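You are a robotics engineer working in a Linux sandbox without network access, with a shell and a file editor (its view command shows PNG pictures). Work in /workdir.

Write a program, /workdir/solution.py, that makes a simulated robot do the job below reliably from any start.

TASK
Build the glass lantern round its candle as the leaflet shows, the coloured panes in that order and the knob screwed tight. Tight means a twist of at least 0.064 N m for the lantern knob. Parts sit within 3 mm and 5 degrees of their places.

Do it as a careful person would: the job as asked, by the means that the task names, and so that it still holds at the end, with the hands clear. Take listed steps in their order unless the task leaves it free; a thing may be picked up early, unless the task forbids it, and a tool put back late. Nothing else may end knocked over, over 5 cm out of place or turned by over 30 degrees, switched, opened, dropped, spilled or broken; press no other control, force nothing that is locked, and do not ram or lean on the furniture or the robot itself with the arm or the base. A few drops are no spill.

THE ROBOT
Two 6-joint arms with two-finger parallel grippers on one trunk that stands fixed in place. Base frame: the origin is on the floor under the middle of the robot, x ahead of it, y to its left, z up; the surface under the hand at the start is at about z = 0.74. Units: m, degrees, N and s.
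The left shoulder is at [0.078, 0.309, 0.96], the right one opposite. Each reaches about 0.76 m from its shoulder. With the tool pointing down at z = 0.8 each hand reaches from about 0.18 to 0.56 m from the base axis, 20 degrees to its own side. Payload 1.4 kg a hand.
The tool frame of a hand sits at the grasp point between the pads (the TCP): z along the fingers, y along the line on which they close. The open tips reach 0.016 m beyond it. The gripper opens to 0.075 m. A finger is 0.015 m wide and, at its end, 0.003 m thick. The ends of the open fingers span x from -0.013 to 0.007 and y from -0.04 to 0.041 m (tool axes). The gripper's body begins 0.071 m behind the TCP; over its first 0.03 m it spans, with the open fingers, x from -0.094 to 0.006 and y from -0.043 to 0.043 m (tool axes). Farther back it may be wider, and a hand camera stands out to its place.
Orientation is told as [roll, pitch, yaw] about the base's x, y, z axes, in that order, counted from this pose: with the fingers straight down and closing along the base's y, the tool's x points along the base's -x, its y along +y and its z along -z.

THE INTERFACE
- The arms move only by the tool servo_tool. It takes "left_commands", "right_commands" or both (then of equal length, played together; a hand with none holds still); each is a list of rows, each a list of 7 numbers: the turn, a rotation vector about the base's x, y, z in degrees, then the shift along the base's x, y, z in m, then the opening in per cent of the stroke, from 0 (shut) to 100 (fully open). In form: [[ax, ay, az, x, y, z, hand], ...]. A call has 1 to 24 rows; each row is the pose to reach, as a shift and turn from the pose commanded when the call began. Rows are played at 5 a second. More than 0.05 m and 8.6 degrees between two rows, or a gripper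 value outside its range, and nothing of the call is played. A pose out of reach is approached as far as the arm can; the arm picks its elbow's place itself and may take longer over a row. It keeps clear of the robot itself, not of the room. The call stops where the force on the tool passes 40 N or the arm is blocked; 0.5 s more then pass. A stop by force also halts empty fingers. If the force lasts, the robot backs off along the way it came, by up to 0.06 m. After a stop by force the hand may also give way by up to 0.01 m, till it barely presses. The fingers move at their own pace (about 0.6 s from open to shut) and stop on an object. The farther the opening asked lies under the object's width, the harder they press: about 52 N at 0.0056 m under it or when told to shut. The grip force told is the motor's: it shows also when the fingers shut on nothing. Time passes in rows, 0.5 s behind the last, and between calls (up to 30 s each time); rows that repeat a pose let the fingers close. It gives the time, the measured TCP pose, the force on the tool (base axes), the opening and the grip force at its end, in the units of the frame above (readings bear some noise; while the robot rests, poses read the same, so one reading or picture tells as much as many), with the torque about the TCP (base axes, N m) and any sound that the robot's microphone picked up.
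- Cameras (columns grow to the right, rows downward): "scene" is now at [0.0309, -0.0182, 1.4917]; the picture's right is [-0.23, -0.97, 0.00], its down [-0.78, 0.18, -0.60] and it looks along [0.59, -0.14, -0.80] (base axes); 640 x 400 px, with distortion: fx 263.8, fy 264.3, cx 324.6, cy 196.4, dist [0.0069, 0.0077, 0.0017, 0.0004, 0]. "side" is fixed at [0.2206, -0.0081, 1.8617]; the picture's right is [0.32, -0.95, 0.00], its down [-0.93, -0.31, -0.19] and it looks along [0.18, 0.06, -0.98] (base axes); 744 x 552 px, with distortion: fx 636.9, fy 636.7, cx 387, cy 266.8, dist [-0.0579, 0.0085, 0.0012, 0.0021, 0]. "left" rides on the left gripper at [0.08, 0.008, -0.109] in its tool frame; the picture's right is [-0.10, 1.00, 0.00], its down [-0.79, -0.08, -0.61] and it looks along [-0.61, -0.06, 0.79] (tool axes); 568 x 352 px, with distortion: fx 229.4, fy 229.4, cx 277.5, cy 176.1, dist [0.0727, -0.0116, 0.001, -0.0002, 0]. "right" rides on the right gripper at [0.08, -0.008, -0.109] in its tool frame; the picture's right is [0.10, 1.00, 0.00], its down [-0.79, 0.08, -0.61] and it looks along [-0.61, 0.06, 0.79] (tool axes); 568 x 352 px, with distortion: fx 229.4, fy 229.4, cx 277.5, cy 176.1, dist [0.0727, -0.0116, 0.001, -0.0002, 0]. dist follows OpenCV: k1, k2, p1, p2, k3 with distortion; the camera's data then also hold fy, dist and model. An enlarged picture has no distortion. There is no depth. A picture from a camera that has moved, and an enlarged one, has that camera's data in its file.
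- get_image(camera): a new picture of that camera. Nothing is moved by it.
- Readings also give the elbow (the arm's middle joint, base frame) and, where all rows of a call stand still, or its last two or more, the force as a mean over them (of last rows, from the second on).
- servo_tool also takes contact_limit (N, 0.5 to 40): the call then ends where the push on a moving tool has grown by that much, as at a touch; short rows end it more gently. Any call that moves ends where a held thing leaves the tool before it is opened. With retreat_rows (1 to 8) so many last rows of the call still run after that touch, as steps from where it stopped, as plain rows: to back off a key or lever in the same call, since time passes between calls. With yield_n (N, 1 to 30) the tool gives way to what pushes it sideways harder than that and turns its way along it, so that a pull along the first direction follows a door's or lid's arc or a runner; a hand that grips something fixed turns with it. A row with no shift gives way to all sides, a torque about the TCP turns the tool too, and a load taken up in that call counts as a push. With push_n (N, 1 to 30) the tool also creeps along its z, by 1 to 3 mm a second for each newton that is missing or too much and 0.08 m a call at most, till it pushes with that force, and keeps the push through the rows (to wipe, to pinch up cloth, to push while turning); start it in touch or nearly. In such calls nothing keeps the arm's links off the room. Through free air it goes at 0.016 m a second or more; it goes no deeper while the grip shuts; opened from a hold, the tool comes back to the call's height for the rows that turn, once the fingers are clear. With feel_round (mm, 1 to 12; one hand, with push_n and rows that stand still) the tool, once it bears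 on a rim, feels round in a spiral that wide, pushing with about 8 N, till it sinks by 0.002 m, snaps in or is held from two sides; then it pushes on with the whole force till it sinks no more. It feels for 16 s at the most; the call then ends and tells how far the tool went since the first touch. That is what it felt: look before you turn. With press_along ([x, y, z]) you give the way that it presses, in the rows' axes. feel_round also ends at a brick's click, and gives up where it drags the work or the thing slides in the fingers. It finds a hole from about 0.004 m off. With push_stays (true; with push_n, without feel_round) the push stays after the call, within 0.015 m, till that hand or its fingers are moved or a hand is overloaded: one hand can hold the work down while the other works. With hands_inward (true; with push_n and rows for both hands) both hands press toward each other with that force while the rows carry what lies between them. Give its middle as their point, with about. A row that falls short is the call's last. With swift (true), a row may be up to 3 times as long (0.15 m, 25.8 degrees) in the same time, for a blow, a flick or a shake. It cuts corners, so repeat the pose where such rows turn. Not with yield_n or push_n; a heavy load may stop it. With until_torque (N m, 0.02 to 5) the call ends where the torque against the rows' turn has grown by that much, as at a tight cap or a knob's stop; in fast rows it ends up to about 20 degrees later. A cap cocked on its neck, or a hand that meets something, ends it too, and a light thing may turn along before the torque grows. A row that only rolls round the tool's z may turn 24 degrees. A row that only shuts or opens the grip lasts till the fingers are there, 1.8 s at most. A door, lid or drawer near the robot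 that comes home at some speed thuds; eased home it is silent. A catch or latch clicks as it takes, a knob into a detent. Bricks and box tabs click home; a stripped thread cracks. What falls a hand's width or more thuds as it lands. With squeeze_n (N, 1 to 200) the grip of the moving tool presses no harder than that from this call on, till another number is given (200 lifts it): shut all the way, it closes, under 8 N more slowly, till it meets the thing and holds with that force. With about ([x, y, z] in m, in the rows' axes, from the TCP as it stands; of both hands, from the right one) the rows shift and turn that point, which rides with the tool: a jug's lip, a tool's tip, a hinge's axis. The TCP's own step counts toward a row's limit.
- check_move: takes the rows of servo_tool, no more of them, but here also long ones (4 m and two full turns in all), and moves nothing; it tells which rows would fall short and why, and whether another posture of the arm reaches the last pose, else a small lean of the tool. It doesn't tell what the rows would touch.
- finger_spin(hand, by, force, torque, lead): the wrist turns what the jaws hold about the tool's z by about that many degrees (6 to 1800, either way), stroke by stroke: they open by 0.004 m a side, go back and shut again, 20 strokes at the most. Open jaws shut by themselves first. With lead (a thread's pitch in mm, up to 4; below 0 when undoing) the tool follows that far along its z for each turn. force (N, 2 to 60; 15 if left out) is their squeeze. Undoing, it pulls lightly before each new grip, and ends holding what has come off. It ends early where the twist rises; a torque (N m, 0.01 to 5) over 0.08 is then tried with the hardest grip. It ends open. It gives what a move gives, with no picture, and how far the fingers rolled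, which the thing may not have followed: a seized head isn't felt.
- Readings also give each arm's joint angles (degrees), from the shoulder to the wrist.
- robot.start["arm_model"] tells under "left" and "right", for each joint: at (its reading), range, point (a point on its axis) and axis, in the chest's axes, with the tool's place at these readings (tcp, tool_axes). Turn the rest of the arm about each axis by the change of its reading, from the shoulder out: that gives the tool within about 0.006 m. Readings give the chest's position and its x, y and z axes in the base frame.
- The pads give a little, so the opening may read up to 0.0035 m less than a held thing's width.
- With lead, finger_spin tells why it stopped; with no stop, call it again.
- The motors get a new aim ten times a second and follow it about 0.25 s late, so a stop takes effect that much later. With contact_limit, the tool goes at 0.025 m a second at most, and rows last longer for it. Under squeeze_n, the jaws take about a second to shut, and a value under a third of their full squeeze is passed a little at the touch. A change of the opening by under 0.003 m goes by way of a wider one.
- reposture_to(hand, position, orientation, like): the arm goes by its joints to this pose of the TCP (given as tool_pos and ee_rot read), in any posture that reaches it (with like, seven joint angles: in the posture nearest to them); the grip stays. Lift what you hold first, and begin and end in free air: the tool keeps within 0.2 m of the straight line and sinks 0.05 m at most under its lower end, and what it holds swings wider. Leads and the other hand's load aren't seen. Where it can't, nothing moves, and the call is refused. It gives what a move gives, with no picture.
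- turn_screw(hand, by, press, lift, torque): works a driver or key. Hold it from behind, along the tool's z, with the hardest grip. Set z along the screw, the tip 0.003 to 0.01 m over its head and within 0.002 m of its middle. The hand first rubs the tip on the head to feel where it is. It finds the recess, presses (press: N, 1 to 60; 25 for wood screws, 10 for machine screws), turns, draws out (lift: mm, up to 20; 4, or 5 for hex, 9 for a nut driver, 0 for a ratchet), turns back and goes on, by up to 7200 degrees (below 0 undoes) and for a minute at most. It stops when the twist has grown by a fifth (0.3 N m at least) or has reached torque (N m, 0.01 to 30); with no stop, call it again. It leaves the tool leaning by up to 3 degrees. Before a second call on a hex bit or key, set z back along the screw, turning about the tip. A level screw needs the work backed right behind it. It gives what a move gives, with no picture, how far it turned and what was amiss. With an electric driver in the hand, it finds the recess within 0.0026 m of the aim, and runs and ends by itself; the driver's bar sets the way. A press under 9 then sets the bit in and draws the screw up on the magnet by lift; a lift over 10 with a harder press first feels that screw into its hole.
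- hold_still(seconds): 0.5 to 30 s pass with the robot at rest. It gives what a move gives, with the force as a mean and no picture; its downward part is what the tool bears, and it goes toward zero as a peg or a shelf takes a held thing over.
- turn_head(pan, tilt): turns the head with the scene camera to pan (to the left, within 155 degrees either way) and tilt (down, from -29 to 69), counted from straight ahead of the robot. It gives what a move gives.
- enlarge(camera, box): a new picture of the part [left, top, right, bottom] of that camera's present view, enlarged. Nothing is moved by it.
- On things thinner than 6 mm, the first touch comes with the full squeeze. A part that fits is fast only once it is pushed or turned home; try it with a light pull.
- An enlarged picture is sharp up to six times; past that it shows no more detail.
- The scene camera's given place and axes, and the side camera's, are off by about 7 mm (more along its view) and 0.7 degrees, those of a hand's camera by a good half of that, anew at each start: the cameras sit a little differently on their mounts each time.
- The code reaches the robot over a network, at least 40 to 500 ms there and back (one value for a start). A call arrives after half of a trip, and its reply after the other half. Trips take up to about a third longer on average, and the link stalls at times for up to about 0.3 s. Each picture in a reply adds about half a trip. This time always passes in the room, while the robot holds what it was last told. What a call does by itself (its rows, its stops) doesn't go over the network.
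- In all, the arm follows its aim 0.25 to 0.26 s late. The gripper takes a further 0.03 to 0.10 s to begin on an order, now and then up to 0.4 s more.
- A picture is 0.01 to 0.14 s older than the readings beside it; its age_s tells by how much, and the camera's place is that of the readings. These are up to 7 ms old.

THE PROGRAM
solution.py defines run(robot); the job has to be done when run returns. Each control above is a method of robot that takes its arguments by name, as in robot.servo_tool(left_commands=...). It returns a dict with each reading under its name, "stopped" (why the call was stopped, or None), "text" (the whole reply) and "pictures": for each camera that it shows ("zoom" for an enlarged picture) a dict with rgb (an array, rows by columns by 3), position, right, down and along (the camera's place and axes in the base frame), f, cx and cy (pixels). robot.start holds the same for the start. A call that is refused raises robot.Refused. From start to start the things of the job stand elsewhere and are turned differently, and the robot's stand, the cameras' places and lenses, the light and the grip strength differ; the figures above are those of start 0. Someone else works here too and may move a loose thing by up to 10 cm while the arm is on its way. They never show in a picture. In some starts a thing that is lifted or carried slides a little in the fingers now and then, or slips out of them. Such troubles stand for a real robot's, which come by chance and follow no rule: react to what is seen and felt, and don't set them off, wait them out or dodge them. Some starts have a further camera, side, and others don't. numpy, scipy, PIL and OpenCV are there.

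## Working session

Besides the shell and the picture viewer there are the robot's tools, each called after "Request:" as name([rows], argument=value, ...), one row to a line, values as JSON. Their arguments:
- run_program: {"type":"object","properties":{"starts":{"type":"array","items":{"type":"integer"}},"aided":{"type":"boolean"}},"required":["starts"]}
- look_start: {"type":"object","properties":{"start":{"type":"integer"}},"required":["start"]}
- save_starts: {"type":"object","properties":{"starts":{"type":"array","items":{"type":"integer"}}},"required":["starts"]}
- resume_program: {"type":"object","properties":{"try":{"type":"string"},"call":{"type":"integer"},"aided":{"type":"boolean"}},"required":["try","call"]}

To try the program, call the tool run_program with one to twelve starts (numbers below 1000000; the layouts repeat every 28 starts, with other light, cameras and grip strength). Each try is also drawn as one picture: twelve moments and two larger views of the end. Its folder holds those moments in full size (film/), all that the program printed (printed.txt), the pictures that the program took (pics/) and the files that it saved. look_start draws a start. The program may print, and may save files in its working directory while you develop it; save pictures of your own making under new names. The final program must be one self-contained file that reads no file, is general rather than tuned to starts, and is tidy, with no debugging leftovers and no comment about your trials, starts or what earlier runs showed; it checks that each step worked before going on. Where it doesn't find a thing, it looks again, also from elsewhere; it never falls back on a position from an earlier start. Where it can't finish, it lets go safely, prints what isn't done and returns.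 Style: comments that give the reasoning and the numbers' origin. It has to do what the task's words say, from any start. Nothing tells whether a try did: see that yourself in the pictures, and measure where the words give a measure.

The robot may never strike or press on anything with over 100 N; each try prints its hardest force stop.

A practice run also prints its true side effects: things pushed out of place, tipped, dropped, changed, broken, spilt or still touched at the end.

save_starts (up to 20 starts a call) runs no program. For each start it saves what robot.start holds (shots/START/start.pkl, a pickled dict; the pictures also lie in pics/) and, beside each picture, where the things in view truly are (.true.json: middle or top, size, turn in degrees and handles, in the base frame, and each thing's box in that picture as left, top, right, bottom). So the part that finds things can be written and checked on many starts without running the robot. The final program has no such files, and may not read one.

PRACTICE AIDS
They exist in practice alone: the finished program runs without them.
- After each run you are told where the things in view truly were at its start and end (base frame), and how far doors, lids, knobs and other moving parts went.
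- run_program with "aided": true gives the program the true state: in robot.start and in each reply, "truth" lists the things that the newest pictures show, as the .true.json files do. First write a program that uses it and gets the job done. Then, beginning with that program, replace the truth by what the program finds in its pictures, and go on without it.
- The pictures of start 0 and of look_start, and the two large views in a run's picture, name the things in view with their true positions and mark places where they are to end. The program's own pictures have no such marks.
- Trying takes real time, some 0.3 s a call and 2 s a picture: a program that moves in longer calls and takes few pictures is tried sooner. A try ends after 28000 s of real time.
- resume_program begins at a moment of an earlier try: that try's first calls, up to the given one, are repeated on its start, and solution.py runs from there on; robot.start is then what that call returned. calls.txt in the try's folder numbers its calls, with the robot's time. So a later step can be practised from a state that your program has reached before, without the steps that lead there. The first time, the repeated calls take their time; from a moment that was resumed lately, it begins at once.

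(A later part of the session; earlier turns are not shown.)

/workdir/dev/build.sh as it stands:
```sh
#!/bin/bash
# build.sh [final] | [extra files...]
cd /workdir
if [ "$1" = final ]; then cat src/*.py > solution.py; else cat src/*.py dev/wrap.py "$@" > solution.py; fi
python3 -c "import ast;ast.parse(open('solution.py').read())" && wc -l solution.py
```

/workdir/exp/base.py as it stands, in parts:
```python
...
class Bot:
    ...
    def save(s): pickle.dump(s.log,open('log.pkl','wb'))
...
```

Request:
resume_program(try="037_start169", call=856)

```text
start 169: the program ran to its end; ended at 2656 s after 585 calls; force stops 0; side effects: none; picture: runs/043_start169/film.png
truly, at the start (base frame, m): lantern base middle [0.423, -0.025, 0.753], turned 12.0 degrees; grooved post middle [0.386, 0.303, 0.824], turned -92.0 degrees; grooved post middle [0.384, 0.249, 0.824], turned -92.0 degrees; grooved post middle [0.382, 0.195, 0.824], turned -92.0 degrees; grooved post middle [0.38, 0.141, 0.824], turned -92.0 degrees; red glass pane middle [0.53, 0.206, 0.809], turned -11.0 degrees; yellow glass pane middle [0.546, 0.285, 0.809], turned -11.0 degrees; green glass pane middle [0.522, 0.165, 0.809], turned -11.0 degrees; blue glass pane middle [0.538, 0.243, 0.809], turned -11.0 degrees; brass candle cup middle [0.368, -0.228, 0.756], turned 92.0 degrees; cream pillar candle middle [0.567, 0.069, 0.778], turned 85.0 degrees; lantern roof middle [0.508, -0.274, 0.776], turned 23.0 degrees; lantern knob middle [0.371, -0.153, 0.754], turned -124.0 degrees; post holder middle [0.383, 0.222, 0.752], turned -92.0 degrees; red centring cap middle [0.524, 0.65, 0.747], turned -90.0 degrees; pane holder middle [0.534, 0.225, 0.754], turned -101.0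 degrees
truly, at the end (base frame, m): lantern base middle [0.389, 0.016, 0.753], turned 1.0 degrees; grooved post middle [0.444, -0.039, 0.826], turned -90.0 degrees; grooved post middle [0.443, 0.071, 0.826], turned -89.0 degrees; grooved post middle [0.333, 0.07, 0.826], turned -89.0 degrees; grooved post middle [0.334, -0.04, 0.826], turned -180.0 degrees; red glass pane middle [0.334, 0.015, 0.827], turned -90.0 degrees; yellow glass pane middle [0.389, -0.04, 0.827], turned 0.0 degrees; green glass pane middle [0.444, 0.015, 0.827], turned -90.0 degrees; blue glass pane middle [0.389, 0.071, 0.827], turned 0.0 degrees; brass candle cup middle [0.388, 0.016, 0.766], turned -80.0 degrees; cream pillar candle middle [0.388, 0.016, 0.793], turned 33.0 degrees; lantern roof middle [0.389, 0.016, 0.928], turned 0.0 degrees; lantern knob middle [0.389, 0.016, 0.969], turned 69.0 degrees; purple votive candle middle [0.374, -0.64, 0.774], turned -90.0 degrees; purple votive candle middle [0.374, -0.715, 0.774], turned -90.0 degrees; pink face cloth middle [0.43, -0.489, 0.757], its own corners [[0.424, -0.398, 0.743], [0.391, -0.513, 0.743], [0.5, -0.517, 0.753], [0.522, -0.401, 0.743]], 42% lying open
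At the knob: the knob had to be pushed clear.
At the knob: the knob had to be pushed clear.
At the knob: the knob had to be pushed clear.
At the knob: the knob had to be pushed clear.
At the knob: the right arm stopped in row 13 (right hand): the held thing left the tool; the commanded pose is now the measured one.
The knob has taken a twist of 0.17 N m.
[]
```

Request:
resume_program(try="041_start2801", call=599)

```text
start 2801: the program ran to its end; ended at 3285 s after 998 calls; force stops 0; side effects: none; picture: runs/044_start2801/film.png
truly, at the start (base frame, m): lantern base middle [0.423, -0.025, 0.753], turned 12.0 degrees; grooved post middle [0.386, 0.303, 0.824], turned -92.0 degrees; grooved post middle [0.384, 0.249, 0.824], turned -92.0 degrees; grooved post middle [0.382, 0.195, 0.824], turned -92.0 degrees; grooved post middle [0.38, 0.141, 0.824], turned -92.0 degrees; red glass pane middle [0.53, 0.206, 0.809], turned -11.0 degrees; yellow glass pane middle [0.546, 0.285, 0.809], turned -11.0 degrees; green glass pane middle [0.522, 0.165, 0.809], turned -11.0 degrees; blue glass pane middle [0.538, 0.243, 0.809], turned -11.0 degrees; brass candle cup middle [0.368, -0.228, 0.756], turned 92.0 degrees; cream pillar candle middle [0.567, 0.069, 0.778], turned 85.0 degrees; lantern roof middle [0.508, -0.274, 0.776], turned 23.0 degrees; lantern knob middle [0.371, -0.153, 0.754], turned -124.0 degrees; post holder middle [0.383, 0.222, 0.752], turned -92.0 degrees; red centring cap middle [0.524, 0.65, 0.747], turned -90.0 degrees; pane holder middle [0.534, 0.225, 0.754], turned -101.0 degrees
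truly, at the end (base frame, m): lantern base middle [0.36, 0.028, 0.753], turned 2.0 degrees; grooved post middle [0.414, 0.084, 0.826], turned -88.0 degrees; grooved post middle [0.304, 0.081, 0.826], turned -88.0 degrees; grooved post middle [0.307, -0.029, 0.826], turned -178.0 degrees; grooved post middle [0.417, -0.026, 0.826], turned -88.0 degrees; yellow glass pane middle [0.306, 0.026, 0.827], turned -89.0 degrees; green glass pane middle [0.362, -0.027, 0.827], turned 1.0 degrees; blue glass pane middle [0.415, 0.029, 0.827], turned -89.0 degrees; brass candle cup middle [0.361, 0.027, 0.766], turned 110.0 degrees; cream pillar candle middle [0.361, 0.026, 0.793], turned 63.0 degrees; lantern roof middle [0.36, 0.028, 0.928], turned 1.0 degrees; lantern knob middle [0.36, 0.028, 0.969], turned -54.0 degrees; purple votive candle middle [0.374, -0.64, 0.774], turned -90.0 degrees; purple votive candle middle [0.374, -0.715, 0.774], turned -90.0 degrees; pink face cloth middle [0.43, -0.489, 0.757], its own corners [[0.424, -0.398, 0.743], [0.391, -0.513, 0.743], [0.5, -0.517, 0.753], [0.522, -0.401, 0.743]], 42% lying open
At the knob: the knob had to be pushed clear.
At the knob: the fingers do not get to the knob.
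At the knob: the fingers do not get to the knob.
At the knob: the knob is not to be seen.
At the knob: the knob had to be pushed clear.
At the knob: the knob had to be pushed clear.
The knob has taken a twist of 0.15 N m.
[]
```

```bash
cd /workdir; grep -B42 -m1 "TROUBLE.*do not get to" runs/044_start2801/log.txt | cut -c1-170; grep "identify.*knob 0.63.*True" runs/044_start2801/log.txt runs/043_start169/log.txt | sed 's/.*True//' | cut -c1-60
```

```text
764 t1489   identify scene knob 0.5 fallen ['0.64/201', '0.62/188', '0.60/191', '0.52/197'] True [494. 143. 807.] [-0.17 -0.92 -0.36] []
764 t1489 > inspect knob
765 t1514   move l [472 208 883] err [0.2 3.4 2.3] dq [ 0.32 -0.49 -0.05  0.46  0.46  0.11] w0.0 F [-0.5, 0.3, 0.5] Tz -0.01
766 t1514   identify left knob 0.63 fallen ['0.13/163'] False []
767 t1521   move l [ 195  536 1062] err [ 1.9 -0.2 -4.8] dq [-0.33  0.55  0.49 -0.27 -0.07 -0.08] w0.0 F [-0.2, -0.4, -1.4] Tz 0.03
779 t1521   identify scene knob 0.5 fallen ['0.61/216', '0.60/210', '0.58/215', '0.58/210'] True [293.  58. 918.] [0.91 0.04 0.4 ] []
779 t1521 > inspect knob
780 t1539   move l [263 104 986] err [ 0.4  0.7 -0.3] dq [-0.07  0.16 -0.27  0.37  0.58  0.6 ] w0.0 F [0.4, 0.6, 0.0] Tz -0.02
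781 t1539   identify left knob 0.63 fallen ['0.69/194', '0.68/189', '0.54/188', '0.53/171'] False []
782 t1548   move l [ 195  535 1066] err [ 1.9 -1.4 -0.5] dq [-0.43 -0.17  0.27 -0.19 -0.07  0.11] w0.0 F [0.1, -0.8, -0.9] Tz 0.01
784 t1556   move l [ 347  112 1098] err [0.3 2.8 1.3] dq [ 0.43 -0.24 -0.34  0.62 -0.38  0.52] w0.0 F [-0.2, -0.5, 0.7] Tz -0.04
788 t1556   identify left knob 0.63  ['0.47/104', '0.17/124', '0.18/109'] False []
800 t1556   identify left knob 0.5 fallen ['0.56/200', '0.65/95', '0.56/137', '0.51/192'] False []
802 t1582   move l [ 193  536 1064] err [ 0.4 -0.3 -2.5] dq [-0.24  0.14  0.37 -0.17  0.13 -0.36] w0.0 F [0.4, 0.1, -0.2] Tz 0.01
803 t1588   move l [ 300  234 1114] err [ 0.9  1.  -2.3] dq [ 0.47  0.17  0.3  -0.23 -0.19  0.35] w0.0 F [0.2, -0.5, 0.7] Tz -0.02
807 t1588   identify left knob 0.63  ['0.54/140', '0.52/142', '0.48/141'] False []
819 t1588   identify left knob 0.5 fallen ['0.81/165', '0.78/165', '0.70/168', '0.68/183'] True [469.  84. 753.] [-0.03  1.    0.08] []
819 t1588 > inspect knob
821 t1613   move l [487 133 858] err [-0.9 -1.8  3.5] dq [-0.33 -0.66  0.23  0.03  0.3  -0.06] w0.0 F [0.0, -0.2, -0.4] Tz -0.02
822 t1613   identify left knob 0.63 fallen ['0.93/175', '0.93/172', '0.73/195', '0.72/205'] True [468.  84. 755.] [-0.03  1.    0.08] []
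824 t1624   move l [ 194  538 1067] err [ 0.8  1.  -0.1] dq [-0.08  0.39 -0.31  0.06  0.12  0.23] w0.0 F [-0.2, -0.1, 1.0] Tz 0.0
824 t1624 CHECKPOINT fit_part knob
825 t1624   look scene base:0.98/59[0.0 -0.0 0.0 | 0.0 0.0 -0.1] pane_holder:0.99/119[-0.0 0.0 0.0 | 0.0 -0.0 -0.0] post_holder:1.00/108[0.0 0.0 0.0 | -0.0 -0.0 -0.0] kno
826 t1624   look scene knob:None
826 t1624 > take left knob ease 0.26 tilt 55 pad [ 0.58  0.58 16.57] q [-13.  49.  10. -71. -29. 107.]
828 t1646   move l [470 100 824] err [3.3 2.7 4.3] dq [ 0.32 -0.72  0.07 -0.22  0.41 -0.22] w46.3 F [0.9, 0.9, -0.2] Tz -0.01
829 t1646   look left knob:0.93/167[0.0 -0.0 0.0 | -0.1 -0.1 0.5]
830 t1650   move l [467  89 769] err [-0.6  1.8  6.5] dq [ 0.18 -1.21  0.36  0.97  0.09  0.2 ] w45.9 F [-3.1, 0.5, 5.2] Tz 0.25
831 t1650   look left knob:0.86/168[-0.0 -0.0 0.0 | -0.0 -0.2 0.1]
832 t1657   land 1234.6 [-0.6 -0.2 -0.5 | 2.9 1.2 -6.1] trim [-0.2  0.5 -0.1  0.2 -0.3  0.2]
833 t1657   look left knob:0.89/168[-0.0 0.0 0.0 | -0.0 -0.2 0.0]
834 t1663   land .234.6 [-0.6 0.1 -0.5 | 3.3 1.2 -6.1] trim [-0.2  0.5 -0.1  0.2 -0.3  0.2]
835 t1663   look left knob:0.87/168[-0.0 -0.0 0.0 | 0.1 -0.4 -0.2]
836 t1670   land .234.6 [-1.1 -0.1 -1.0 | 2.8 2.9 -6.5] trim [-0.2  0.5 -0.1  0.2 -0.3  0.2]
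837 t1670   look left knob:0.88/168[-0.0 -0.0 -0.0 | -0.0 -0.1 -0.2]
838 t1676   land .234.6 [-1.6 -0.1 -0.9 | 2.8 3.6 -6.8] trim [-0.2  0.5 -0.1  0.2 -0.3  0.2]
839 t1676   look left knob:0.87/167[-0.0 -0.0 0.0 | 0.1 -0.2 -0.3]
840 t1682   land .234.6 [-1.0 0.1 -0.5 | 2.6 3.7 -6.9] trim [-0.2  0.5 -0.1  0.2 -0.3  0.2]
841 t1682   look left knob:0.88/167[-0.0 -0.0 -0.0 | -0.0 -0.1 -0.1]
842 t1689   land .234.6 [-1.3 0.1 -0.5 | 2.6 2.5 -6.7] trim [-0.2  0.5 -0.1  0.2 -0.3  0.2]
843 t1689   look left knob:0.87/167[-0.0 0.0 0.0 | -0.2 -0.2 0.2]
844 t1694   land .234.. [-1.1 0.2 -0.6 | 3.1 1.7 -6.6] trim [-0.2  0.5 -0.1  0.2 -0.3  0.2]
844 t1694 TROUBLE in fit_part knob : the fingers do not get to the knob
 [452. 103. 754.] [-0.76  0.65  0.08] []
 [468.  84. 755.] [-0.03  1.    0.08] []
 [469.  83. 755.] [-0.05  1.    0.08] []
 [468.  84. 755.] [-0.04  1.    0.08] []
 [504.  42. 754.] [0.62 0.78 0.08] []
 [524. -90. 755.] [0.64 0.77 0.08] []
 [389. -71. 753.] [-0.81  0.58  0.08] []
 [435. -72. 753.] [-0.88 -0.47  0.08] []
 [487. -80. 752.] [-0.6  -0.79  0.07] []
 [ 493. -192.  753.] [-0.99  0.07  0.08] []
 [ 501. -186.  753.] [ 0.51 -0.86  0.07] []
```

```bash
cd /workdir && bash dev/build.sh final && awk 'length>120' solution.py | wc -l; python3 -m pyflakes solution.py 2>&1 | head; grep -n "open(\|pickle\|TEST\|start [0-9]\|run [0-9]" solution.py; cp -r src dev/src_045; python3 -c "
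print([28*k+l for k,l in zip(range(1101,9000,617),[11,14,18,19,20,21,22,23,24,25,26,27])])"
```

```text
2375 solution.py
0
python3.13: No module named pyflakes
[30839, 48118, 65398, 82675, 99952, 117229, 134506, 151783, 169060, 186337, 203614, 220891]
```

Request:
run_program(starts=[30839,48118,65398,82675,99952,117229,134506,151783,169060,186337,203614,220891])

```text
start 30839: the program ran to its end; ended at 1657 s after 799 calls; force stops 0; side effects: none; picture: runs/045_start30839/film.png
truly, at the start (base frame, m): lantern base middle [0.509, -0.104, 0.753], turned -36.0 degrees; grooved post middle [0.315, 0.199, 0.824], turned -81.0 degrees; grooved post middle [0.324, 0.146, 0.824], turned -81.0 degrees; grooved post middle [0.332, 0.093, 0.824], turned -81.0 degrees; grooved post middle [0.341, 0.039, 0.824], turned -81.0 degrees; red glass pane middle [0.538, 0.108, 0.809], turned -24.0 degrees; yellow glass pane middle [0.571, 0.18, 0.809], turned -24.0 degrees; green glass pane middle [0.521, 0.069, 0.809], turned -24.0 degrees; blue glass pane middle [0.554, 0.142, 0.809], turned -24.0 degrees; brass candle cup middle [0.342, -0.316, 0.756], turned -34.0 degrees; cream pillar candle middle [0.344, -0.092, 0.778], turned 48.0 degrees; lantern roof middle [0.5, -0.328, 0.776], turned -66.0 degrees; lantern knob middle [0.344, -0.193, 0.754], turned -34.0 degrees; red centring cap middle [0.474, 0.6, 0.747], turned -90.0 degrees; post holder middle [0.328, 0.119, 0.752], turned -81.0 degrees; blue centring cap middle [0.474, 0.685, 0.747], turned -90.0 degrees
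truly, at the end (base frame, m): lantern base middle [0.357, -0.091, 0.753], turned -8.0 degrees; grooved post middle [0.419, -0.045, 0.826], turned -8.0 degrees; grooved post middle [0.31, -0.029, 0.826], turned -98.0 degrees; grooved post middle [0.294, -0.138, 0.826], turned 171.0 degrees; grooved post middle [0.403, -0.154, 0.826], turned -98.0 degrees; red glass pane middle [0.411, -0.1, 0.827], turned -99.0 degrees; yellow glass pane middle [0.365, -0.037, 0.827], turned -9.0 degrees; green glass pane middle [0.302, -0.084, 0.827], turned -99.0 degrees; blue glass pane middle [0.349, -0.146, 0.827], turned -9.0 degrees; brass candle cup middle [0.356, -0.092, 0.766], turned 1.0 degrees; cream pillar candle middle [0.356, -0.092, 0.793], turned 55.0 degrees; lantern roof middle [0.357, -0.091, 0.927], turned -99.0 degrees; lantern knob middle [0.357, -0.091, 0.969], turned -47.0 degrees; purple votive candle middle [0.324, -0.69, 0.774], turned -90.0 degrees; pink face cloth middle [0.38, -0.539, 0.757], its own corners [[0.374, -0.448, 0.743], [0.341, -0.563, 0.743], [0.45, -0.567, 0.753], [0.472, -0.451, 0.743]], 42% lying open; purple votive candle middle [0.324, -0.765, 0.774], turned -90.0 degrees
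At the candle: something has been moved.
At the knob: the right arm stopped in row 9 (right hand): the held thing left the tool; the commanded pose is now the measured one.
The knob has taken a twist of 0.22 N m.
The lantern is built and its knob is tight.

start 48118: the program ran to its end; ended at 1442 s after 758 calls; force stops 0; side effects: none; picture: runs/045_start48118/film.png
truly, at the start (base frame, m): lantern base middle [0.561, -0.029, 0.753], turned -168.0 degrees; grooved post middle [0.396, 0.265, 0.824], turned -89.0 degrees; grooved post middle [0.397, 0.211, 0.824], turned -89.0 degrees; grooved post middle [0.398, 0.157, 0.824], turned -89.0 degrees; grooved post middle [0.399, 0.103, 0.824], turned -89.0 degrees; red glass pane middle [0.53, 0.183, 0.809], turned 10.0 degrees; yellow glass pane middle [0.516, 0.262, 0.809], turned 10.0 degrees; green glass pane middle [0.538, 0.142, 0.809], turned 10.0 degrees; blue glass pane middle [0.524, 0.22, 0.809], turned 10.0 degrees; brass candle cup middle [0.346, 0.029, 0.756], turned -151.0 degrees; cream pillar candle middle [0.372, -0.04, 0.778], turned 96.0 degrees; lantern roof middle [0.449, -0.232, 0.776], turned 118.0 degrees; lantern knob middle [0.295, -0.167, 0.754], turned 15.0 degrees; red centring cap middle [0.474, 0.6, 0.747], turned -90.0 degrees; blue centring cap middle [0.474, 0.685, 0.747], turned -90.0 degrees; post holder middle [0.398, 0.184, 0.752], turned -89.0 degrees
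truly, at the end (base frame, m): lantern base middle [0.363, -0.01, 0.753], turned -179.0 degrees; grooved post middle [0.308, 0.045, 0.826], turned -89.0 degrees; grooved post middle [0.419, -0.064, 0.826], turned -90.0 degrees; grooved post middle [0.308, -0.065, 0.826], turned -180.0 degrees; grooved post middle [0.418, 0.046, 0.826], turned -89.0 degrees; red glass pane middle [0.308, -0.01, 0.827], turned -90.0 degrees; yellow glass pane middle [0.364, -0.065, 0.827], turned 0.0 degrees; green glass pane middle [0.418, -0.009, 0.827], turned -90.0 degrees; blue glass pane middle [0.364, 0.045, 0.827], turned 0.0 degrees; brass candle cup middle [0.363, -0.01, 0.766], turned -140.0 degrees; cream pillar candle middle [0.363, -0.01, 0.793], turned 103.0 degrees; lantern roof middle [0.363, -0.009, 0.928], turned 90.0 degrees; lantern knob middle [0.363, -0.009, 0.969], turned 37.0 degrees; purple votive candle middle [0.324, -0.69, 0.774], turned -90.0 degrees; pink face cloth middle [0.38, -0.539, 0.757], its own corners [[0.374, -0.448, 0.743], [0.341, -0.563, 0.743], [0.45, -0.567, 0.753], [0.472, -0.451, 0.743]], 42% lying open; purple votive candle middle [0.324, -0.765, 0.774], turned -90.0 degrees
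The knob has taken a twist of 0.16 N m.
The lantern is built and its knob is tight.

start 65398: the program ran to its end; ended at 1261 s after 695 calls; force stops 0; side effects: none; picture: runs/045_start65398/film.png
truly, at the start (base frame, m): lantern base middle [0.562, 0.15, 0.753], turned 87.0 degrees; grooved post middle [0.396, 0.393, 0.824], turned -107.0 degrees; grooved post middle [0.381, 0.341, 0.824], turned -107.0 degrees; grooved post middle [0.365, 0.289, 0.824], turned -107.0 degrees; grooved post middle [0.35, 0.238, 0.824], turned -107.0 degrees; red glass pane middle [0.593, 0.332, 0.809], turned -12.0 degrees; yellow glass pane middle [0.609, 0.41, 0.809], turned -12.0 degrees; green glass pane middle [0.584, 0.291, 0.809], turned -12.0 degrees; blue glass pane middle [0.6, 0.369, 0.809], turned -12.0 degrees; brass candle cup middle [0.38, 0.108, 0.756], turned -170.0 degrees; cream pillar candle middle [0.411, 0.001, 0.778], turned 114.0 degrees; lantern roof middle [0.624, -0.086, 0.776], turned -139.0 degrees; lantern knob middle [0.418, -0.151, 0.754], turned 173.0 degrees; post holder middle [0.373, 0.315, 0.752], turned -107.0 degrees; pane holder middle [0.597, 0.35, 0.754], turned -102.0 degrees; pink face cloth middle [0.43, -0.388, 0.757], its own corners [[0.424, -0.298, 0.743], [0.392, -0.413, 0.743], [0.5, -0.417, 0.753], [0.522, -0.301, 0.743]], 42% lying open
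truly, at the end (base frame, m): lantern base middle [0.469, 0.168, 0.753], turned 127.0 degrees; grooved post middle [0.545, 0.156, 0.826], turned -143.0 degrees; grooved post middle [0.457, 0.091, 0.826], turned -144.0 degrees; grooved post middle [0.392, 0.179, 0.826], turned -144.0 degrees; grooved post middle [0.48, 0.245, 0.826], turned -53.0 degrees; red glass pane middle [0.436, 0.212, 0.827], turned 36.0 degrees; yellow glass pane middle [0.425, 0.135, 0.827], turned -54.0 degrees; green glass pane middle [0.501, 0.123, 0.827], turned 36.0 degrees; blue glass pane middle [0.513, 0.2, 0.827], turned -54.0 degrees; brass candle cup middle [0.468, 0.168, 0.766], turned -180.0 degrees; cream pillar candle middle [0.469, 0.168, 0.793], turned 169.0 degrees; lantern roof middle [0.469, 0.168, 0.928], turned -144.0 degrees; lantern knob middle [0.469, 0.168, 0.969], turned -96.0 degrees; purple votive candle middle [0.374, -0.54, 0.774], turned -90.0 degrees; purple votive candle middle [0.374, -0.615, 0.774], turned -90.0 degrees; pink face cloth middle [0.43, -0.388, 0.757], its own corners [[0.424, -0.298, 0.743], [0.392, -0.413, 0.743], [0.5, -0.417, 0.753], [0.522, -0.301, 0.743]], 42% lying open
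The knob has taken a twist of 0.20 N m.
The lantern is built and its knob is tight.

start 82675: the program ran to its end; ended at 1637 s after 796 calls; force stops 0; side effects: none; picture: runs/045_start82675/film.png
truly, at the start (base frame, m): lantern base middle [0.421, -0.118, 0.753], turned 12.0 degrees; grooved post middle [0.3, 0.184, 0.824], turned -100.0 degrees; grooved post middle [0.291, 0.131, 0.824], turned -100.0 degrees; grooved post middle [0.281, 0.078, 0.824], turned -100.0 degrees; grooved post middle [0.272, 0.024, 0.824], turned -100.0 degrees; red glass pane middle [0.453, 0.12, 0.809], turned 25.0 degrees; yellow glass pane middle [0.419, 0.192, 0.809], turned 25.0 degrees; green glass pane middle [0.471, 0.082, 0.809], turned 25.0 degrees; blue glass pane middle [0.437, 0.154, 0.809], turned 25.0 degrees; brass candle cup middle [0.291, -0.074, 0.756], turned 174.0 degrees; cream pillar candle middle [0.27, -0.247, 0.778], turned 145.0 degrees; lantern roof middle [0.465, -0.341, 0.776], turned 108.0 degrees; lantern knob middle [0.34, -0.356, 0.754], turned -129.0 degrees; red centring cap middle [0.424, 0.55, 0.747], turned -90.0 degrees; green centring cap middle [0.504, 0.55, 0.747], turned -90.0 degrees; blue centring cap middle [0.424, 0.635, 0.747], turned -90.0 degrees
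truly, at the end (base frame, m): lantern base middle [0.41, -0.081, 0.753], turned -6.0 degrees; grooved post middle [0.361, -0.02, 0.826], turned 174.0 degrees; grooved post middle [0.35, -0.13, 0.826], turned 174.0 degrees; grooved post middle [0.471, -0.032, 0.826], turned 174.0 degrees; grooved post middle [0.459, -0.141, 0.826], turned 174.0 degrees; red glass pane middle [0.465, -0.086, 0.827], turned 83.0 degrees; yellow glass pane middle [0.417, -0.026, 0.827], turned -6.0 degrees; green glass pane middle [0.355, -0.074, 0.827], turned -97.0 degrees; blue glass pane middle [0.405, -0.136, 0.827], turned -7.0 degrees; brass candle cup middle [0.41, -0.081, 0.766], turned 153.0 degrees; cream pillar candle middle [0.411, -0.081, 0.793], turned 94.0 degrees; lantern roof middle [0.41, -0.081, 0.928], turned 83.0 degrees; lantern knob middle [0.41, -0.081, 0.969], turned 1.0 degrees; pink face cloth middle [0.33, -0.589, 0.757], its own corners [[0.324, -0.498, 0.743], [0.291, -0.613, 0.743], [0.4, -0.617, 0.753], [0.422, -0.501, 0.743]], 42% lying open; purple votive candle middle [0.274, -0.74, 0.774], turned -90.0 degrees; red centring cap middle [0.424, 0.55, 0.747], turned -90.0 degrees
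The knob has taken a twist of 0.21 N m.
The lantern is built and its knob is tight.

start 99952: the program ran to its end; ended at 1262 s after 689 calls; force stops 0; side effects: none; picture: runs/045_start99952/film.png
truly, at the start (base frame, m): lantern base middle [0.534, 0.111, 0.753], turned -93.0 degrees; grooved post middle [0.394, 0.35, 0.824], turned -105.0 degrees; grooved post middle [0.38, 0.297, 0.824], turned -105.0 degrees; grooved post middle [0.366, 0.245, 0.824], turned -105.0 degrees; grooved post middle [0.353, 0.193, 0.824], turned -105.0 degrees; red glass pane middle [0.607, 0.293, 0.809], turned -3.0 degrees; yellow glass pane middle [0.612, 0.373, 0.809], turned -3.0 degrees; green glass pane middle [0.605, 0.251, 0.809], turned -3.0 degrees; blue glass pane middle [0.609, 0.331, 0.809], turned -3.0 degrees; brass candle cup middle [0.4, -0.105, 0.756], turned -137.0 degrees; cream pillar candle middle [0.348, 0.021, 0.778], turned -26.0 degrees; lantern roof middle [0.554, -0.108, 0.776], turned -105.0 degrees; lantern knob middle [0.371, 0.092, 0.754], turned 106.0 degrees; post holder middle [0.373, 0.271, 0.752], turned -105.0 degrees; pane holder middle [0.608, 0.312, 0.754], turned -93.0 degrees
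truly, at the end (base frame, m): lantern base middle [0.484, 0.115, 0.753], turned -69.0 degrees; grooved post middle [0.515, 0.187, 0.826], turned -69.0 degrees; grooved post middle [0.412, 0.147, 0.826], turned -159.0 degrees; grooved post middle [0.555, 0.084, 0.826], turned -159.0 degrees; grooved post middle [0.452, 0.044, 0.826], turned -159.0 degrees; red glass pane middle [0.464, 0.167, 0.827], turned 20.0 degrees; yellow glass pane middle [0.432, 0.095, 0.827], turned -70.0 degrees; green glass pane middle [0.503, 0.064, 0.827], turned 20.0 degrees; blue glass pane middle [0.535, 0.134, 0.827], turned -70.0 degrees; brass candle cup middle [0.483, 0.116, 0.766], turned -99.0 degrees; cream pillar candle middle [0.484, 0.115, 0.793], turned 9.0 degrees; lantern roof middle [0.484, 0.115, 0.928], turned -160.0 degrees; lantern knob middle [0.484, 0.115, 0.969], turned 114.0 degrees; purple votive candle middle [0.374, -0.59, 0.774], turned -90.0 degrees; purple votive candle middle [0.374, -0.665, 0.774], turned -90.0 degrees; pink face cloth middle [0.43, -0.438, 0.757], its own corners [[0.424, -0.348, 0.743], [0.392, -0.463, 0.743], [0.5, -0.467, 0.753], [0.522, -0.351, 0.743]], 42% lying open
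The knob has taken a twist of 0.15 N m.
The lantern is built and its knob is tight.

start 117229: the program ran to its end; ended at 1295 s after 756 calls; force stops 0; side effects: none; picture: runs/045_start117229/film.png
truly, at the start (base frame, m): lantern base middle [0.533, 0.004, 0.753], turned -84.0 degrees; grooved post middle [0.346, 0.25, 0.824], turned -84.0 degrees; grooved post middle [0.352, 0.197, 0.824], turned -84.0 degrees; grooved post middle [0.357, 0.143, 0.824], turned -84.0 degrees; grooved post middle [0.363, 0.089, 0.824], turned -84.0 degrees; red glass pane middle [0.531, 0.172, 0.809], turned -4.0 degrees; yellow glass pane middle [0.536, 0.252, 0.809], turned -4.0 degrees; green glass pane middle [0.528, 0.13, 0.809], turned -4.0 degrees; blue glass pane middle [0.533, 0.21, 0.809], turned -4.0 degrees; brass candle cup middle [0.395, -0.227, 0.756], turned 48.0 degrees; cream pillar candle middle [0.383, -0.118, 0.778], turned -122.0 degrees; lantern roof middle [0.596, -0.222, 0.776], turned 178.0 degrees; lantern knob middle [0.48, -0.15, 0.754], turned -63.0 degrees; red centring cap middle [0.524, 0.6, 0.747], turned -90.0 degrees; post holder middle [0.355, 0.17, 0.752], turned -84.0 degrees; green centring cap middle [0.604, 0.6, 0.747], turned -90.0 degrees
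truly, at the end (base frame, m): lantern base middle [0.384, -0.031, 0.753], turned -90.0 degrees; grooved post middle [0.33, 0.025, 0.826], turned -90.0 degrees; grooved post middle [0.328, -0.085, 0.826], turned 179.0 degrees; grooved post middle [0.44, 0.023, 0.826], turned -90.0 degrees; grooved post middle [0.439, -0.087, 0.826], turned 179.0 degrees; red glass pane middle [0.329, -0.03, 0.827], turned -91.0 degrees; yellow glass pane middle [0.384, -0.086, 0.827], turned -1.0 degrees; green glass pane middle [0.439, -0.032, 0.827], turned -91.0 degrees; blue glass pane middle [0.386, 0.024, 0.827], turned -1.0 degrees; brass candle cup middle [0.385, -0.031, 0.766], turned 80.0 degrees; cream pillar candle middle [0.385, -0.031, 0.793], turned -106.0 degrees; lantern roof middle [0.384, -0.031, 0.928], turned 178.0 degrees; lantern knob middle [0.384, -0.031, 0.969], turned -27.0 degrees; purple votive candle middle [0.374, -0.69, 0.774], turned -90.0 degrees; pink face cloth middle [0.43, -0.538, 0.757], its own corners [[0.424, -0.448, 0.743], [0.392, -0.563, 0.743], [0.501, -0.567, 0.753], [0.522, -0.451, 0.743]], 42% lying open; purple votive candle middle [0.374, -0.765, 0.774], turned -90.0 degrees
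The knob has taken a twist of 0.30 N m.
The lantern is built and its knob is tight.

start 134506: the program ran to its end; ended at 1555 s after 708 calls; force stops 0; side effects: none; picture: runs/045_start134506/film.png
truly, at the start (base frame, m): lantern base middle [0.506, 0.141, 0.753], turned -98.0 degrees; grooved post middle [0.306, 0.411, 0.824], turned -90.0 degrees; grooved post middle [0.306, 0.357, 0.824], turned -90.0 degrees; grooved post middle [0.306, 0.303, 0.824], turned -90.0 degrees; grooved post middle [0.306, 0.249, 0.824], turned -90.0 degrees; red glass pane middle [0.556, 0.342, 0.809], turned 4.0 degrees; yellow glass pane middle [0.55, 0.421, 0.809], turned 4.0 degrees; green glass pane middle [0.559, 0.3, 0.809], turned 4.0 degrees; blue glass pane middle [0.553, 0.379, 0.809], turned 4.0 degrees; brass candle cup middle [0.351, 0.121, 0.756], turned 162.0 degrees; cream pillar candle middle [0.374, 0.034, 0.778], turned -1.0 degrees; lantern roof middle [0.515, -0.105, 0.776], turned -74.0 degrees; lantern knob middle [0.348, -0.088, 0.754], turned -28.0 degrees; post holder middle [0.306, 0.33, 0.752], turned -90.0 degrees; pane holder middle [0.554, 0.361, 0.754], turned -86.0 degrees; pink face cloth middle [0.38, -0.388, 0.757], its own corners [[0.374, -0.298, 0.743], [0.342, -0.413, 0.743], [0.45, -0.417, 0.753], [0.472, -0.301, 0.743]], 42% lying open
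truly, at the end (base frame, m): lantern base middle [0.446, 0.175, 0.753], turned -56.0 degrees; grooved post middle [0.369, 0.19, 0.826], turned -146.0 degrees; grooved post middle [0.43, 0.098, 0.826], turned -146.0 degrees; grooved post middle [0.522, 0.159, 0.826], turned -147.0 degrees; grooved post middle [0.461, 0.251, 0.826], turned -56.0 degrees; red glass pane middle [0.492, 0.204, 0.827], turned -57.0 degrees; yellow glass pane middle [0.416, 0.221, 0.827], turned 33.0 degrees; green glass pane middle [0.4, 0.144, 0.827], turned -57.0 degrees; blue glass pane middle [0.476, 0.129, 0.827], turned 33.0 degrees; brass candle cup middle [0.445, 0.175, 0.766], turned 132.0 degrees; cream pillar candle middle [0.446, 0.175, 0.793], turned 45.0 degrees; lantern roof middle [0.446, 0.175, 0.928], turned -57.0 degrees; lantern knob middle [0.446, 0.175, 0.969], turned 57.0 degrees; purple votive candle middle [0.324, -0.54, 0.774], turned -90.0 degrees; purple votive candle middle [0.324, -0.615, 0.774], turned -90.0 degrees; pink face cloth middle [0.38, -0.388, 0.757], its own corners [[0.374, -0.298, 0.743], [0.342, -0.413, 0.743], [0.45, -0.417, 0.753], [0.472, -0.301, 0.743]], 42% lying open
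The knob has taken a twist of 0.31 N m.
The lantern is built and its knob is tight.

start 151783: the program ran to its end; ended at 1390 s after 876 calls; force stops 0; side effects: none; picture: runs/045_start151783/film.png
truly, at the start (base frame, m): lantern base middle [0.528, 0.056, 0.753], turned -7.0 degrees; grooved post middle [0.387, 0.213, 0.824], turned -85.0 degrees; grooved post middle [0.392, 0.159, 0.824], turned -85.0 degrees; grooved post middle [0.397, 0.105, 0.824], turned -85.0 degrees; grooved post middle [0.402, 0.051, 0.824], turned -85.0 degrees; red glass pane middle [0.54, 0.226, 0.809], turned 6.0 degrees; yellow glass pane middle [0.532, 0.306, 0.809], turned 6.0 degrees; green glass pane middle [0.545, 0.184, 0.809], turned 6.0 degrees; blue glass pane middle [0.536, 0.264, 0.809], turned 6.0 degrees; brass candle cup middle [0.605, -0.101, 0.756], turned 124.0 degrees; cream pillar candle middle [0.395, -0.212, 0.778], turned -125.0 degrees; lantern roof middle [0.541, -0.257, 0.776], turned 41.0 degrees; lantern knob middle [0.371, -0.084, 0.754], turned 49.0 degrees; post holder middle [0.394, 0.132, 0.752], turned -85.0 degrees; red centring cap middle [0.474, 0.65, 0.747], turned -90.0 degrees; blue centring cap middle [0.474, 0.735, 0.747], turned -90.0 degrees
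truly, at the end (base frame, m): lantern base middle [0.365, -0.077, 0.753], turned -8.0 degrees; grooved post middle [0.428, -0.03, 0.826], turned -98.0 degrees; grooved post middle [0.319, -0.014, 0.826], turned -98.0 degrees; grooved post middle [0.303, -0.123, 0.826], turned 172.0 degrees; grooved post middle [0.412, -0.139, 0.826], turned -98.0 degrees; red glass pane middle [0.373, -0.022, 0.827], turned -9.0 degrees; yellow glass pane middle [0.311, -0.069, 0.827], turned -99.0 degrees; green glass pane middle [0.358, -0.131, 0.827], turned -9.0 degrees; blue glass pane middle [0.42, -0.085, 0.827], turned -99.0 degrees; brass candle cup middle [0.366, -0.076, 0.766], turned 142.0 degrees; cream pillar candle middle [0.366, -0.076, 0.793], turned -102.0 degrees; lantern roof middle [0.365, -0.077, 0.928], turned -9.0 degrees; lantern knob middle [0.365, -0.077, 0.969], turned 90.0 degrees; purple votive candle middle [0.324, -0.64, 0.774], turned -90.0 degrees; pink face cloth middle [0.38, -0.488, 0.757], its own corners [[0.374, -0.398, 0.743], [0.342, -0.513, 0.743], [0.45, -0.517, 0.753], [0.472, -0.401, 0.743]], 42% lying open; purple votive candle middle [0.324, -0.715, 0.774], turned -90.0 degrees
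At the green pane: the green pane does not sit right.
The knob has taken a twist of 0.28 N m.
The lantern is built and its knob is tight.

start 169060: the program ran to its end; ended at 1249 s after 729 calls; force stops 0; side effects: none; picture: runs/045_start169060/film.png
truly, at the start (base frame, m): lantern base middle [0.574, 0.049, 0.753], turned 8.0 degrees; grooved post middle [0.368, 0.333, 0.824], turned -98.0 degrees; grooved post middle [0.361, 0.279, 0.824], turned -98.0 degrees; grooved post middle [0.353, 0.226, 0.824], turned -98.0 degrees; grooved post middle [0.346, 0.172, 0.824], turned -98.0 degrees; red glass pane middle [0.542, 0.277, 0.809], turned -8.0 degrees; yellow glass pane middle [0.553, 0.356, 0.809], turned -8.0 degrees; green glass pane middle [0.536, 0.235, 0.809], turned -8.0 degrees; blue glass pane middle [0.547, 0.314, 0.809], turned -8.0 degrees; brass candle cup middle [0.639, -0.129, 0.756], turned -112.0 degrees; cream pillar candle middle [0.397, 0.084, 0.778], turned -12.0 degrees; lantern roof middle [0.485, -0.154, 0.776], turned 170.0 degrees; lantern knob middle [0.341, -0.176, 0.754], turned -129.0 degrees; post holder middle [0.357, 0.253, 0.752], turned -98.0 degrees; pink face cloth middle [0.43, -0.438, 0.757], its own corners [[0.424, -0.348, 0.743], [0.392, -0.463, 0.743], [0.5, -0.467, 0.753], [0.522, -0.351, 0.743]], 42% lying open; pane holder middle [0.544, 0.295, 0.754], turned -98.0 degrees
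truly, at the end (base frame, m): lantern base middle [0.397, 0.045, 0.753], turned 1.0 degrees; grooved post middle [0.453, -0.009, 0.826], turned -89.0 degrees; grooved post middle [0.451, 0.101, 0.826], turned -89.0 degrees; grooved post middle [0.341, 0.099, 0.826], turned -89.0 degrees; grooved post middle [0.343, -0.011, 0.826], turned -179.0 degrees; red glass pane middle [0.396, 0.1, 0.827], turned 0.0 degrees; yellow glass pane middle [0.342, 0.044, 0.827], turned -90.0 degrees; green glass pane middle [0.398, -0.01, 0.827], turned 0.0 degrees; blue glass pane middle [0.452, 0.046, 0.827], turned -90.0 degrees; brass candle cup middle [0.397, 0.046, 0.766], turned -114.0 degrees; cream pillar candle middle [0.398, 0.046, 0.793], turned -18.0 degrees; lantern roof middle [0.397, 0.045, 0.928], turned -90.0 degrees; lantern knob middle [0.397, 0.045, 0.969], turned -54.0 degrees; purple votive candle middle [0.374, -0.59, 0.774], turned -90.0 degrees; purple votive candle middle [0.374, -0.665, 0.774], turned -90.0 degrees; pink face cloth middle [0.43, -0.438, 0.757], its own corners [[0.424, -0.348, 0.743], [0.392, -0.463, 0.743], [0.5, -0.467, 0.753], [0.522, -0.351, 0.743]], 42% lying open
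The knob has taken a twist of 0.21 N m.
The lantern is built and its knob is tight.

start 186337: the program ran to its end; ended at 1335 s after 743 calls; force stops 0; side effects: none; picture: runs/045_start186337/film.png
truly, at the start (base frame, m): lantern base middle [0.527, 0.123, 0.753], turned -22.0 degrees; grooved post middle [0.326, 0.41, 0.824], turned -100.0 degrees; grooved post middle [0.317, 0.357, 0.824], turned -100.0 degrees; grooved post middle [0.308, 0.304, 0.824], turned -100.0 degrees; grooved post middle [0.298, 0.251, 0.824], turned -100.0 degrees; red glass pane middle [0.502, 0.324, 0.809], turned -19.0 degrees; yellow glass pane middle [0.528, 0.399, 0.809], turned -19.0 degrees; green glass pane middle [0.488, 0.284, 0.809], turned -19.0 degrees; blue glass pane middle [0.514, 0.359, 0.809], turned -19.0 degrees; brass candle cup middle [0.362, 0.18, 0.756], turned -174.0 degrees; cream pillar candle middle [0.307, 0.05, 0.778], turned -9.0 degrees; lantern roof middle [0.561, -0.091, 0.776], turned -50.0 degrees; lantern knob middle [0.352, -0.004, 0.754], turned -4.0 degrees; post holder middle [0.312, 0.331, 0.752], turned -100.0 degrees; pane holder middle [0.508, 0.342, 0.754], turned -109.0 degrees
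truly, at the end (base frame, m): lantern base middle [0.446, 0.1, 0.753], turned -69.0 degrees; grooved post middle [0.414, 0.029, 0.826], turned -159.0 degrees; grooved post middle [0.375, 0.132, 0.826], turned -159.0 degrees; grooved post middle [0.517, 0.068, 0.826], turned -159.0 degrees; grooved post middle [0.478, 0.171, 0.826], turned -69.0 degrees; red glass pane middle [0.427, 0.152, 0.827], turned 20.0 degrees; yellow glass pane middle [0.395, 0.08, 0.827], turned -70.0 degrees; green glass pane middle [0.466, 0.049, 0.827], turned 21.0 degrees; blue glass pane middle [0.498, 0.119, 0.827], turned -70.0 degrees; brass candle cup middle [0.447, 0.101, 0.766], turned -99.0 degrees; cream pillar candle middle [0.447, 0.1, 0.793], turned 7.0 degrees; lantern roof middle [0.446, 0.1, 0.928], turned -70.0 degrees; lantern knob middle [0.446, 0.1, 0.969], turned 69.0 degrees; purple votive candle middle [0.324, -0.54, 0.774], turned -90.0 degrees; purple votive candle middle [0.324, -0.615, 0.774], turned -90.0 degrees; pink face cloth middle [0.38, -0.389, 0.757], its own corners [[0.374, -0.298, 0.743], [0.341, -0.413, 0.743], [0.45, -0.417, 0.753], [0.472, -0.301, 0.743]], 42% lying open
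At the cup: the left arm stopped in row 9 (left hand): the held thing left the tool; the commanded pose is now the measured one.
The knob has taken a twist of 0.19 N m.
The lantern is built and its knob is tight.

start 203614: the program ran to its end; ended at 1246 s after 690 calls; force stops 0; side effects: none; picture: runs/045_start203614/film.png
truly, at the start (base frame, m): lantern base middle [0.428, 0.098, 0.753], turned 90.0 degrees; grooved post middle [0.383, 0.379, 0.824], turned -75.0 degrees; grooved post middle [0.397, 0.327, 0.824], turned -75.0 degrees; grooved post middle [0.41, 0.274, 0.824], turned -75.0 degrees; grooved post middle [0.424, 0.222, 0.824], turned -75.0 degrees; red glass pane middle [0.551, 0.304, 0.809], turned -3.0 degrees; yellow glass pane middle [0.555, 0.384, 0.809], turned -3.0 degrees; green glass pane middle [0.549, 0.262, 0.809], turned -3.0 degrees; blue glass pane middle [0.553, 0.342, 0.809], turned -3.0 degrees; brass candle cup middle [0.341, -0.031, 0.756], turned -147.0 degrees; cream pillar candle middle [0.305, 0.197, 0.778], turned 171.0 degrees; lantern roof middle [0.575, -0.105, 0.776], turned 11.0 degrees; lantern knob middle [0.553, 0.028, 0.754], turned 138.0 degrees; post holder middle [0.404, 0.301, 0.752], turned -75.0 degrees; pink face cloth middle [0.38, -0.388, 0.757], its own corners [[0.374, -0.298, 0.743], [0.342, -0.413, 0.743], [0.45, -0.417, 0.753], [0.472, -0.301, 0.743]], 42% lying open; red centring cap middle [0.474, 0.75, 0.747], turned -90.0 degrees
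truly, at the end (base frame, m): lantern base middle [0.341, 0.087, 0.753], turned 90.0 degrees; grooved post middle [0.396, 0.031, 0.826], turned -91.0 degrees; grooved post middle [0.397, 0.141, 0.826], turned -90.0 degrees; grooved post middle [0.287, 0.142, 0.826], turned -90.0 degrees; grooved post middle [0.286, 0.032, 0.826], turned -90.0 degrees; red glass pane middle [0.342, 0.142, 0.827], turned -1.0 degrees; yellow glass pane middle [0.286, 0.087, 0.827], turned -91.0 degrees; green glass pane middle [0.341, 0.032, 0.827], turned -1.0 degrees; blue glass pane middle [0.396, 0.085, 0.827], turned -91.0 degrees; brass candle cup middle [0.341, 0.086, 0.766], turned 146.0 degrees; cream pillar candle middle [0.342, 0.085, 0.793], turned -163.0 degrees; lantern roof middle [0.341, 0.087, 0.928], turned 88.0 degrees; lantern knob middle [0.341, 0.087, 0.969], turned -148.0 degrees; purple votive candle middle [0.324, -0.54, 0.774], turned -90.0 degrees; purple votive candle middle [0.324, -0.615, 0.774], turned -90.0 degrees; pink face cloth middle [0.38, -0.388, 0.757], its own corners [[0.374, -0.298, 0.743], [0.342, -0.413, 0.743], [0.45, -0.417, 0.753], [0.472, -0.301, 0.743]], 42% lying open
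The knob has taken a twist of 0.34 N m.
The lantern is built and its knob is tight.

start 220891: the program ran to its end; ended at 1305 s after 716 calls; force stops 0; side effects: none; picture: runs/045_start220891/film.png
truly, at the start (base frame, m): lantern base middle [0.481, 0.063, 0.753], turned 0.0 degrees; grooved post middle [0.324, 0.265, 0.824], turned -85.0 degrees; grooved post middle [0.329, 0.211, 0.824], turned -85.0 degrees; grooved post middle [0.333, 0.157, 0.824], turned -85.0 degrees; grooved post middle [0.338, 0.103, 0.824], turned -85.0 degrees; red glass pane middle [0.467, 0.238, 0.809], turned -10.0 degrees; yellow glass pane middle [0.481, 0.317, 0.809], turned -10.0 degrees; green glass pane middle [0.461, 0.197, 0.809], turned -10.0 degrees; blue glass pane middle [0.474, 0.276, 0.809], turned -10.0 degrees; brass candle cup middle [0.313, -0.238, 0.756], turned -149.0 degrees; cream pillar candle middle [0.426, -0.258, 0.778], turned -48.0 degrees; lantern roof middle [0.454, -0.124, 0.776], turned -164.0 degrees; lantern knob middle [0.316, -0.109, 0.754], turned -142.0 degrees; post holder middle [0.331, 0.184, 0.752], turned -85.0 degrees; pane holder middle [0.471, 0.257, 0.754], turned -100.0 degrees
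truly, at the end (base frame, m): lantern base middle [0.477, 0.064, 0.753], turned 12.0 degrees; grooved post middle [0.542, 0.021, 0.826], turned 12.0 degrees; grooved post middle [0.412, 0.107, 0.826], turned -78.0 degrees; grooved post middle [0.434, -0.001, 0.826], turned -168.0 degrees; grooved post middle [0.52, 0.129, 0.826], turned -78.0 degrees; red glass pane middle [0.531, 0.074, 0.827], turned -79.0 degrees; yellow glass pane middle [0.467, 0.118, 0.827], turned 11.0 degrees; green glass pane middle [0.423, 0.052, 0.827], turned -79.0 degrees; blue glass pane middle [0.488, 0.01, 0.827], turned 11.0 degrees; brass candle cup middle [0.478, 0.065, 0.766], turned -175.0 degrees; cream pillar candle middle [0.478, 0.065, 0.793], turned -18.0 degrees; lantern roof middle [0.477, 0.064, 0.928], turned -168.0 degrees; lantern knob middle [0.477, 0.064, 0.969], turned -50.0 degrees; purple votive candle middle [0.324, -0.64, 0.774], turned -90.0 degrees; pink face cloth middle [0.38, -0.489, 0.757], its own corners [[0.374, -0.398, 0.743], [0.341, -0.513, 0.743], [0.45, -0.517, 0.753], [0.472, -0.401, 0.743]], 42% lying open; purple votive candle middle [0.324, -0.715, 0.774], turned -90.0 degrees
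The knob has taken a twist of 0.20 N m.
The lantern is built and its knob is tight.
```

```bash
cd /workdir; python3 - <<'E'
import numpy as np,glob
from PIL import Image, ImageDraw
# base x,y,yaw ; red,yellow,green,blue ; knob
R={30839:((357,-91,-8),(411,-100),(365,-37),(302,-84),(349,-146)),
48118:((363,-10,-179),(308,-10),(364,-65),(418,-9),(364,45)),
65398:((469,168,127),(436,212),(425,135),(501,123),(513,200)),
82675:((410,-81,-6),(465,-86),(417,-26),(355,-74),(405,-136)),
99952:((484,115,-69),(464,167),(432,95),(503,64),(535,134)),
117229:((384,-31,-90),(329,-30),(384,-86),(439,-32),(386,24)),
134506:((446,175,-56),(492,204),(416,221),(400,144),(476,129)),
151783:((365,-77,-8),(373,-22),(311,-69),(358,-131),(420,-85)),
169060:((397,45,1),(396,100),(342,44),(398,-10),(452,46)),
186337:((446,100,-69),(427,152),(395,80),(466,49),(498,119)),
203614:((341,87,90),(342,142),(286,87),(341,32),(396,85)),
220891:((477,64,12),(531,74),(467,118),(423,52),(488,10))}
for s,(b,*P) in R.items():
    z=np.array([complex(x-b[0],y-b[1]) for x,y in P])*np.exp(-1j*np.radians(b[2])); k=np.rint(np.angle(z)/(np.pi/2)).astype(int)
    print(s,'ring ok' if all(np.diff(k)%4==1) else 'WRONG','worst pane %.1f mm'%abs(z-55*1j**k).max())
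im=Image.new('RGB',(1280,900))
for i,s in enumerate(R):
    p=Image.open(sorted(glob.glob(f'runs/045_start{s}/film/*.png'))[-1]).convert('RGB'); w,h=p.size
    p=p.crop((int(w*.3),int(h*.2),int(w*.7),int(h*.8))).resize((320,300),Image.LANCZOS); im.paste(p,(320*(i%4),300*(i//4))); ImageDraw.Draw(im).text((320*(i%4)+3,300*(i//4)+3),str(s),fill=(255,255,0))
im.save('/tmp/ends045.png')
E
awk '$4!="enlarge"' runs/045_start186337/calls.txt | sed -n 10,75p | awk '{printf "%s:%s:%s ",$1,$2,substr($4,1,3)}'; cmp solution.py runs/045_start186337/solution.py && echo same
```

```text
30839 ring ok worst pane 1.4 mm
48118 ring ok worst pane 2.0 mm
65398 ring ok worst pane 1.5 mm
82675 ring ok worst pane 1.3 mm
99952 ring ok worst pane 0.8 mm
117229 ring ok worst pane 2.0 mm
134506 ring ok worst pane 1.8 mm
151783 ring ok worst pane 0.8 mm
169060 ring ok worst pane 0.0 mm
186337 ring ok worst pane 1.0 mm
203614 ring ok worst pane 2.0 mm
220891 ring ok worst pane 1.4 mm
30:38.2:ser 31:43.7:ser 32:45.4:ser 34:49.5:ser 36:55.4:ser 38:61.1:ser 39:62.5:ser 41:77.3:ser 42:78.1:ser 44:81.2:ser 46:83.0:ser 47:85.7:ser 48:86.9:ser 49:87.9:ser 50:90.8:ser 51:93.4:ser 55:99.3:ser 56:100.1:rep 60:115.8:ser 61:117.2:ser 63:120.3:ser 65:125.8:ser 67:127.6:ser 68:130.4:ser 70:134.6:ser 72:137.7:ser 74:140.6:ser 76:143.7:ser 78:146.8:ser 80:149.9:ser 82:152.4:ser 84:154.5:ser 86:156.6:ser 88:158.5:ser 90:160.4:ser 92:162.3:ser 94:164.7:ser 95:165.7:ser 96:168.3:ser 99:172.8:ser 101:175.7:ser 103:181.2:ser 105:185.9:ser 107:187.7:ser 108:190.6:ser 111:195.5:ser 114:201.3:ser 117:207.2:ser 122:213.6:ser 123:218.9:ser 126:221.7:ser 129:224.2:ser 130:226.0:ser 131:227.4:ser 132:228.5:ser 133:231.1:ser 138:236.0:ser 140:239.0:ser 142:240.8:ser 143:243.7:ser 146:247.0:ser 149:252.5:ser 154:259.0:ser 157:264.9:ser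 160:267.8:ser 163:270.8:ser same
```

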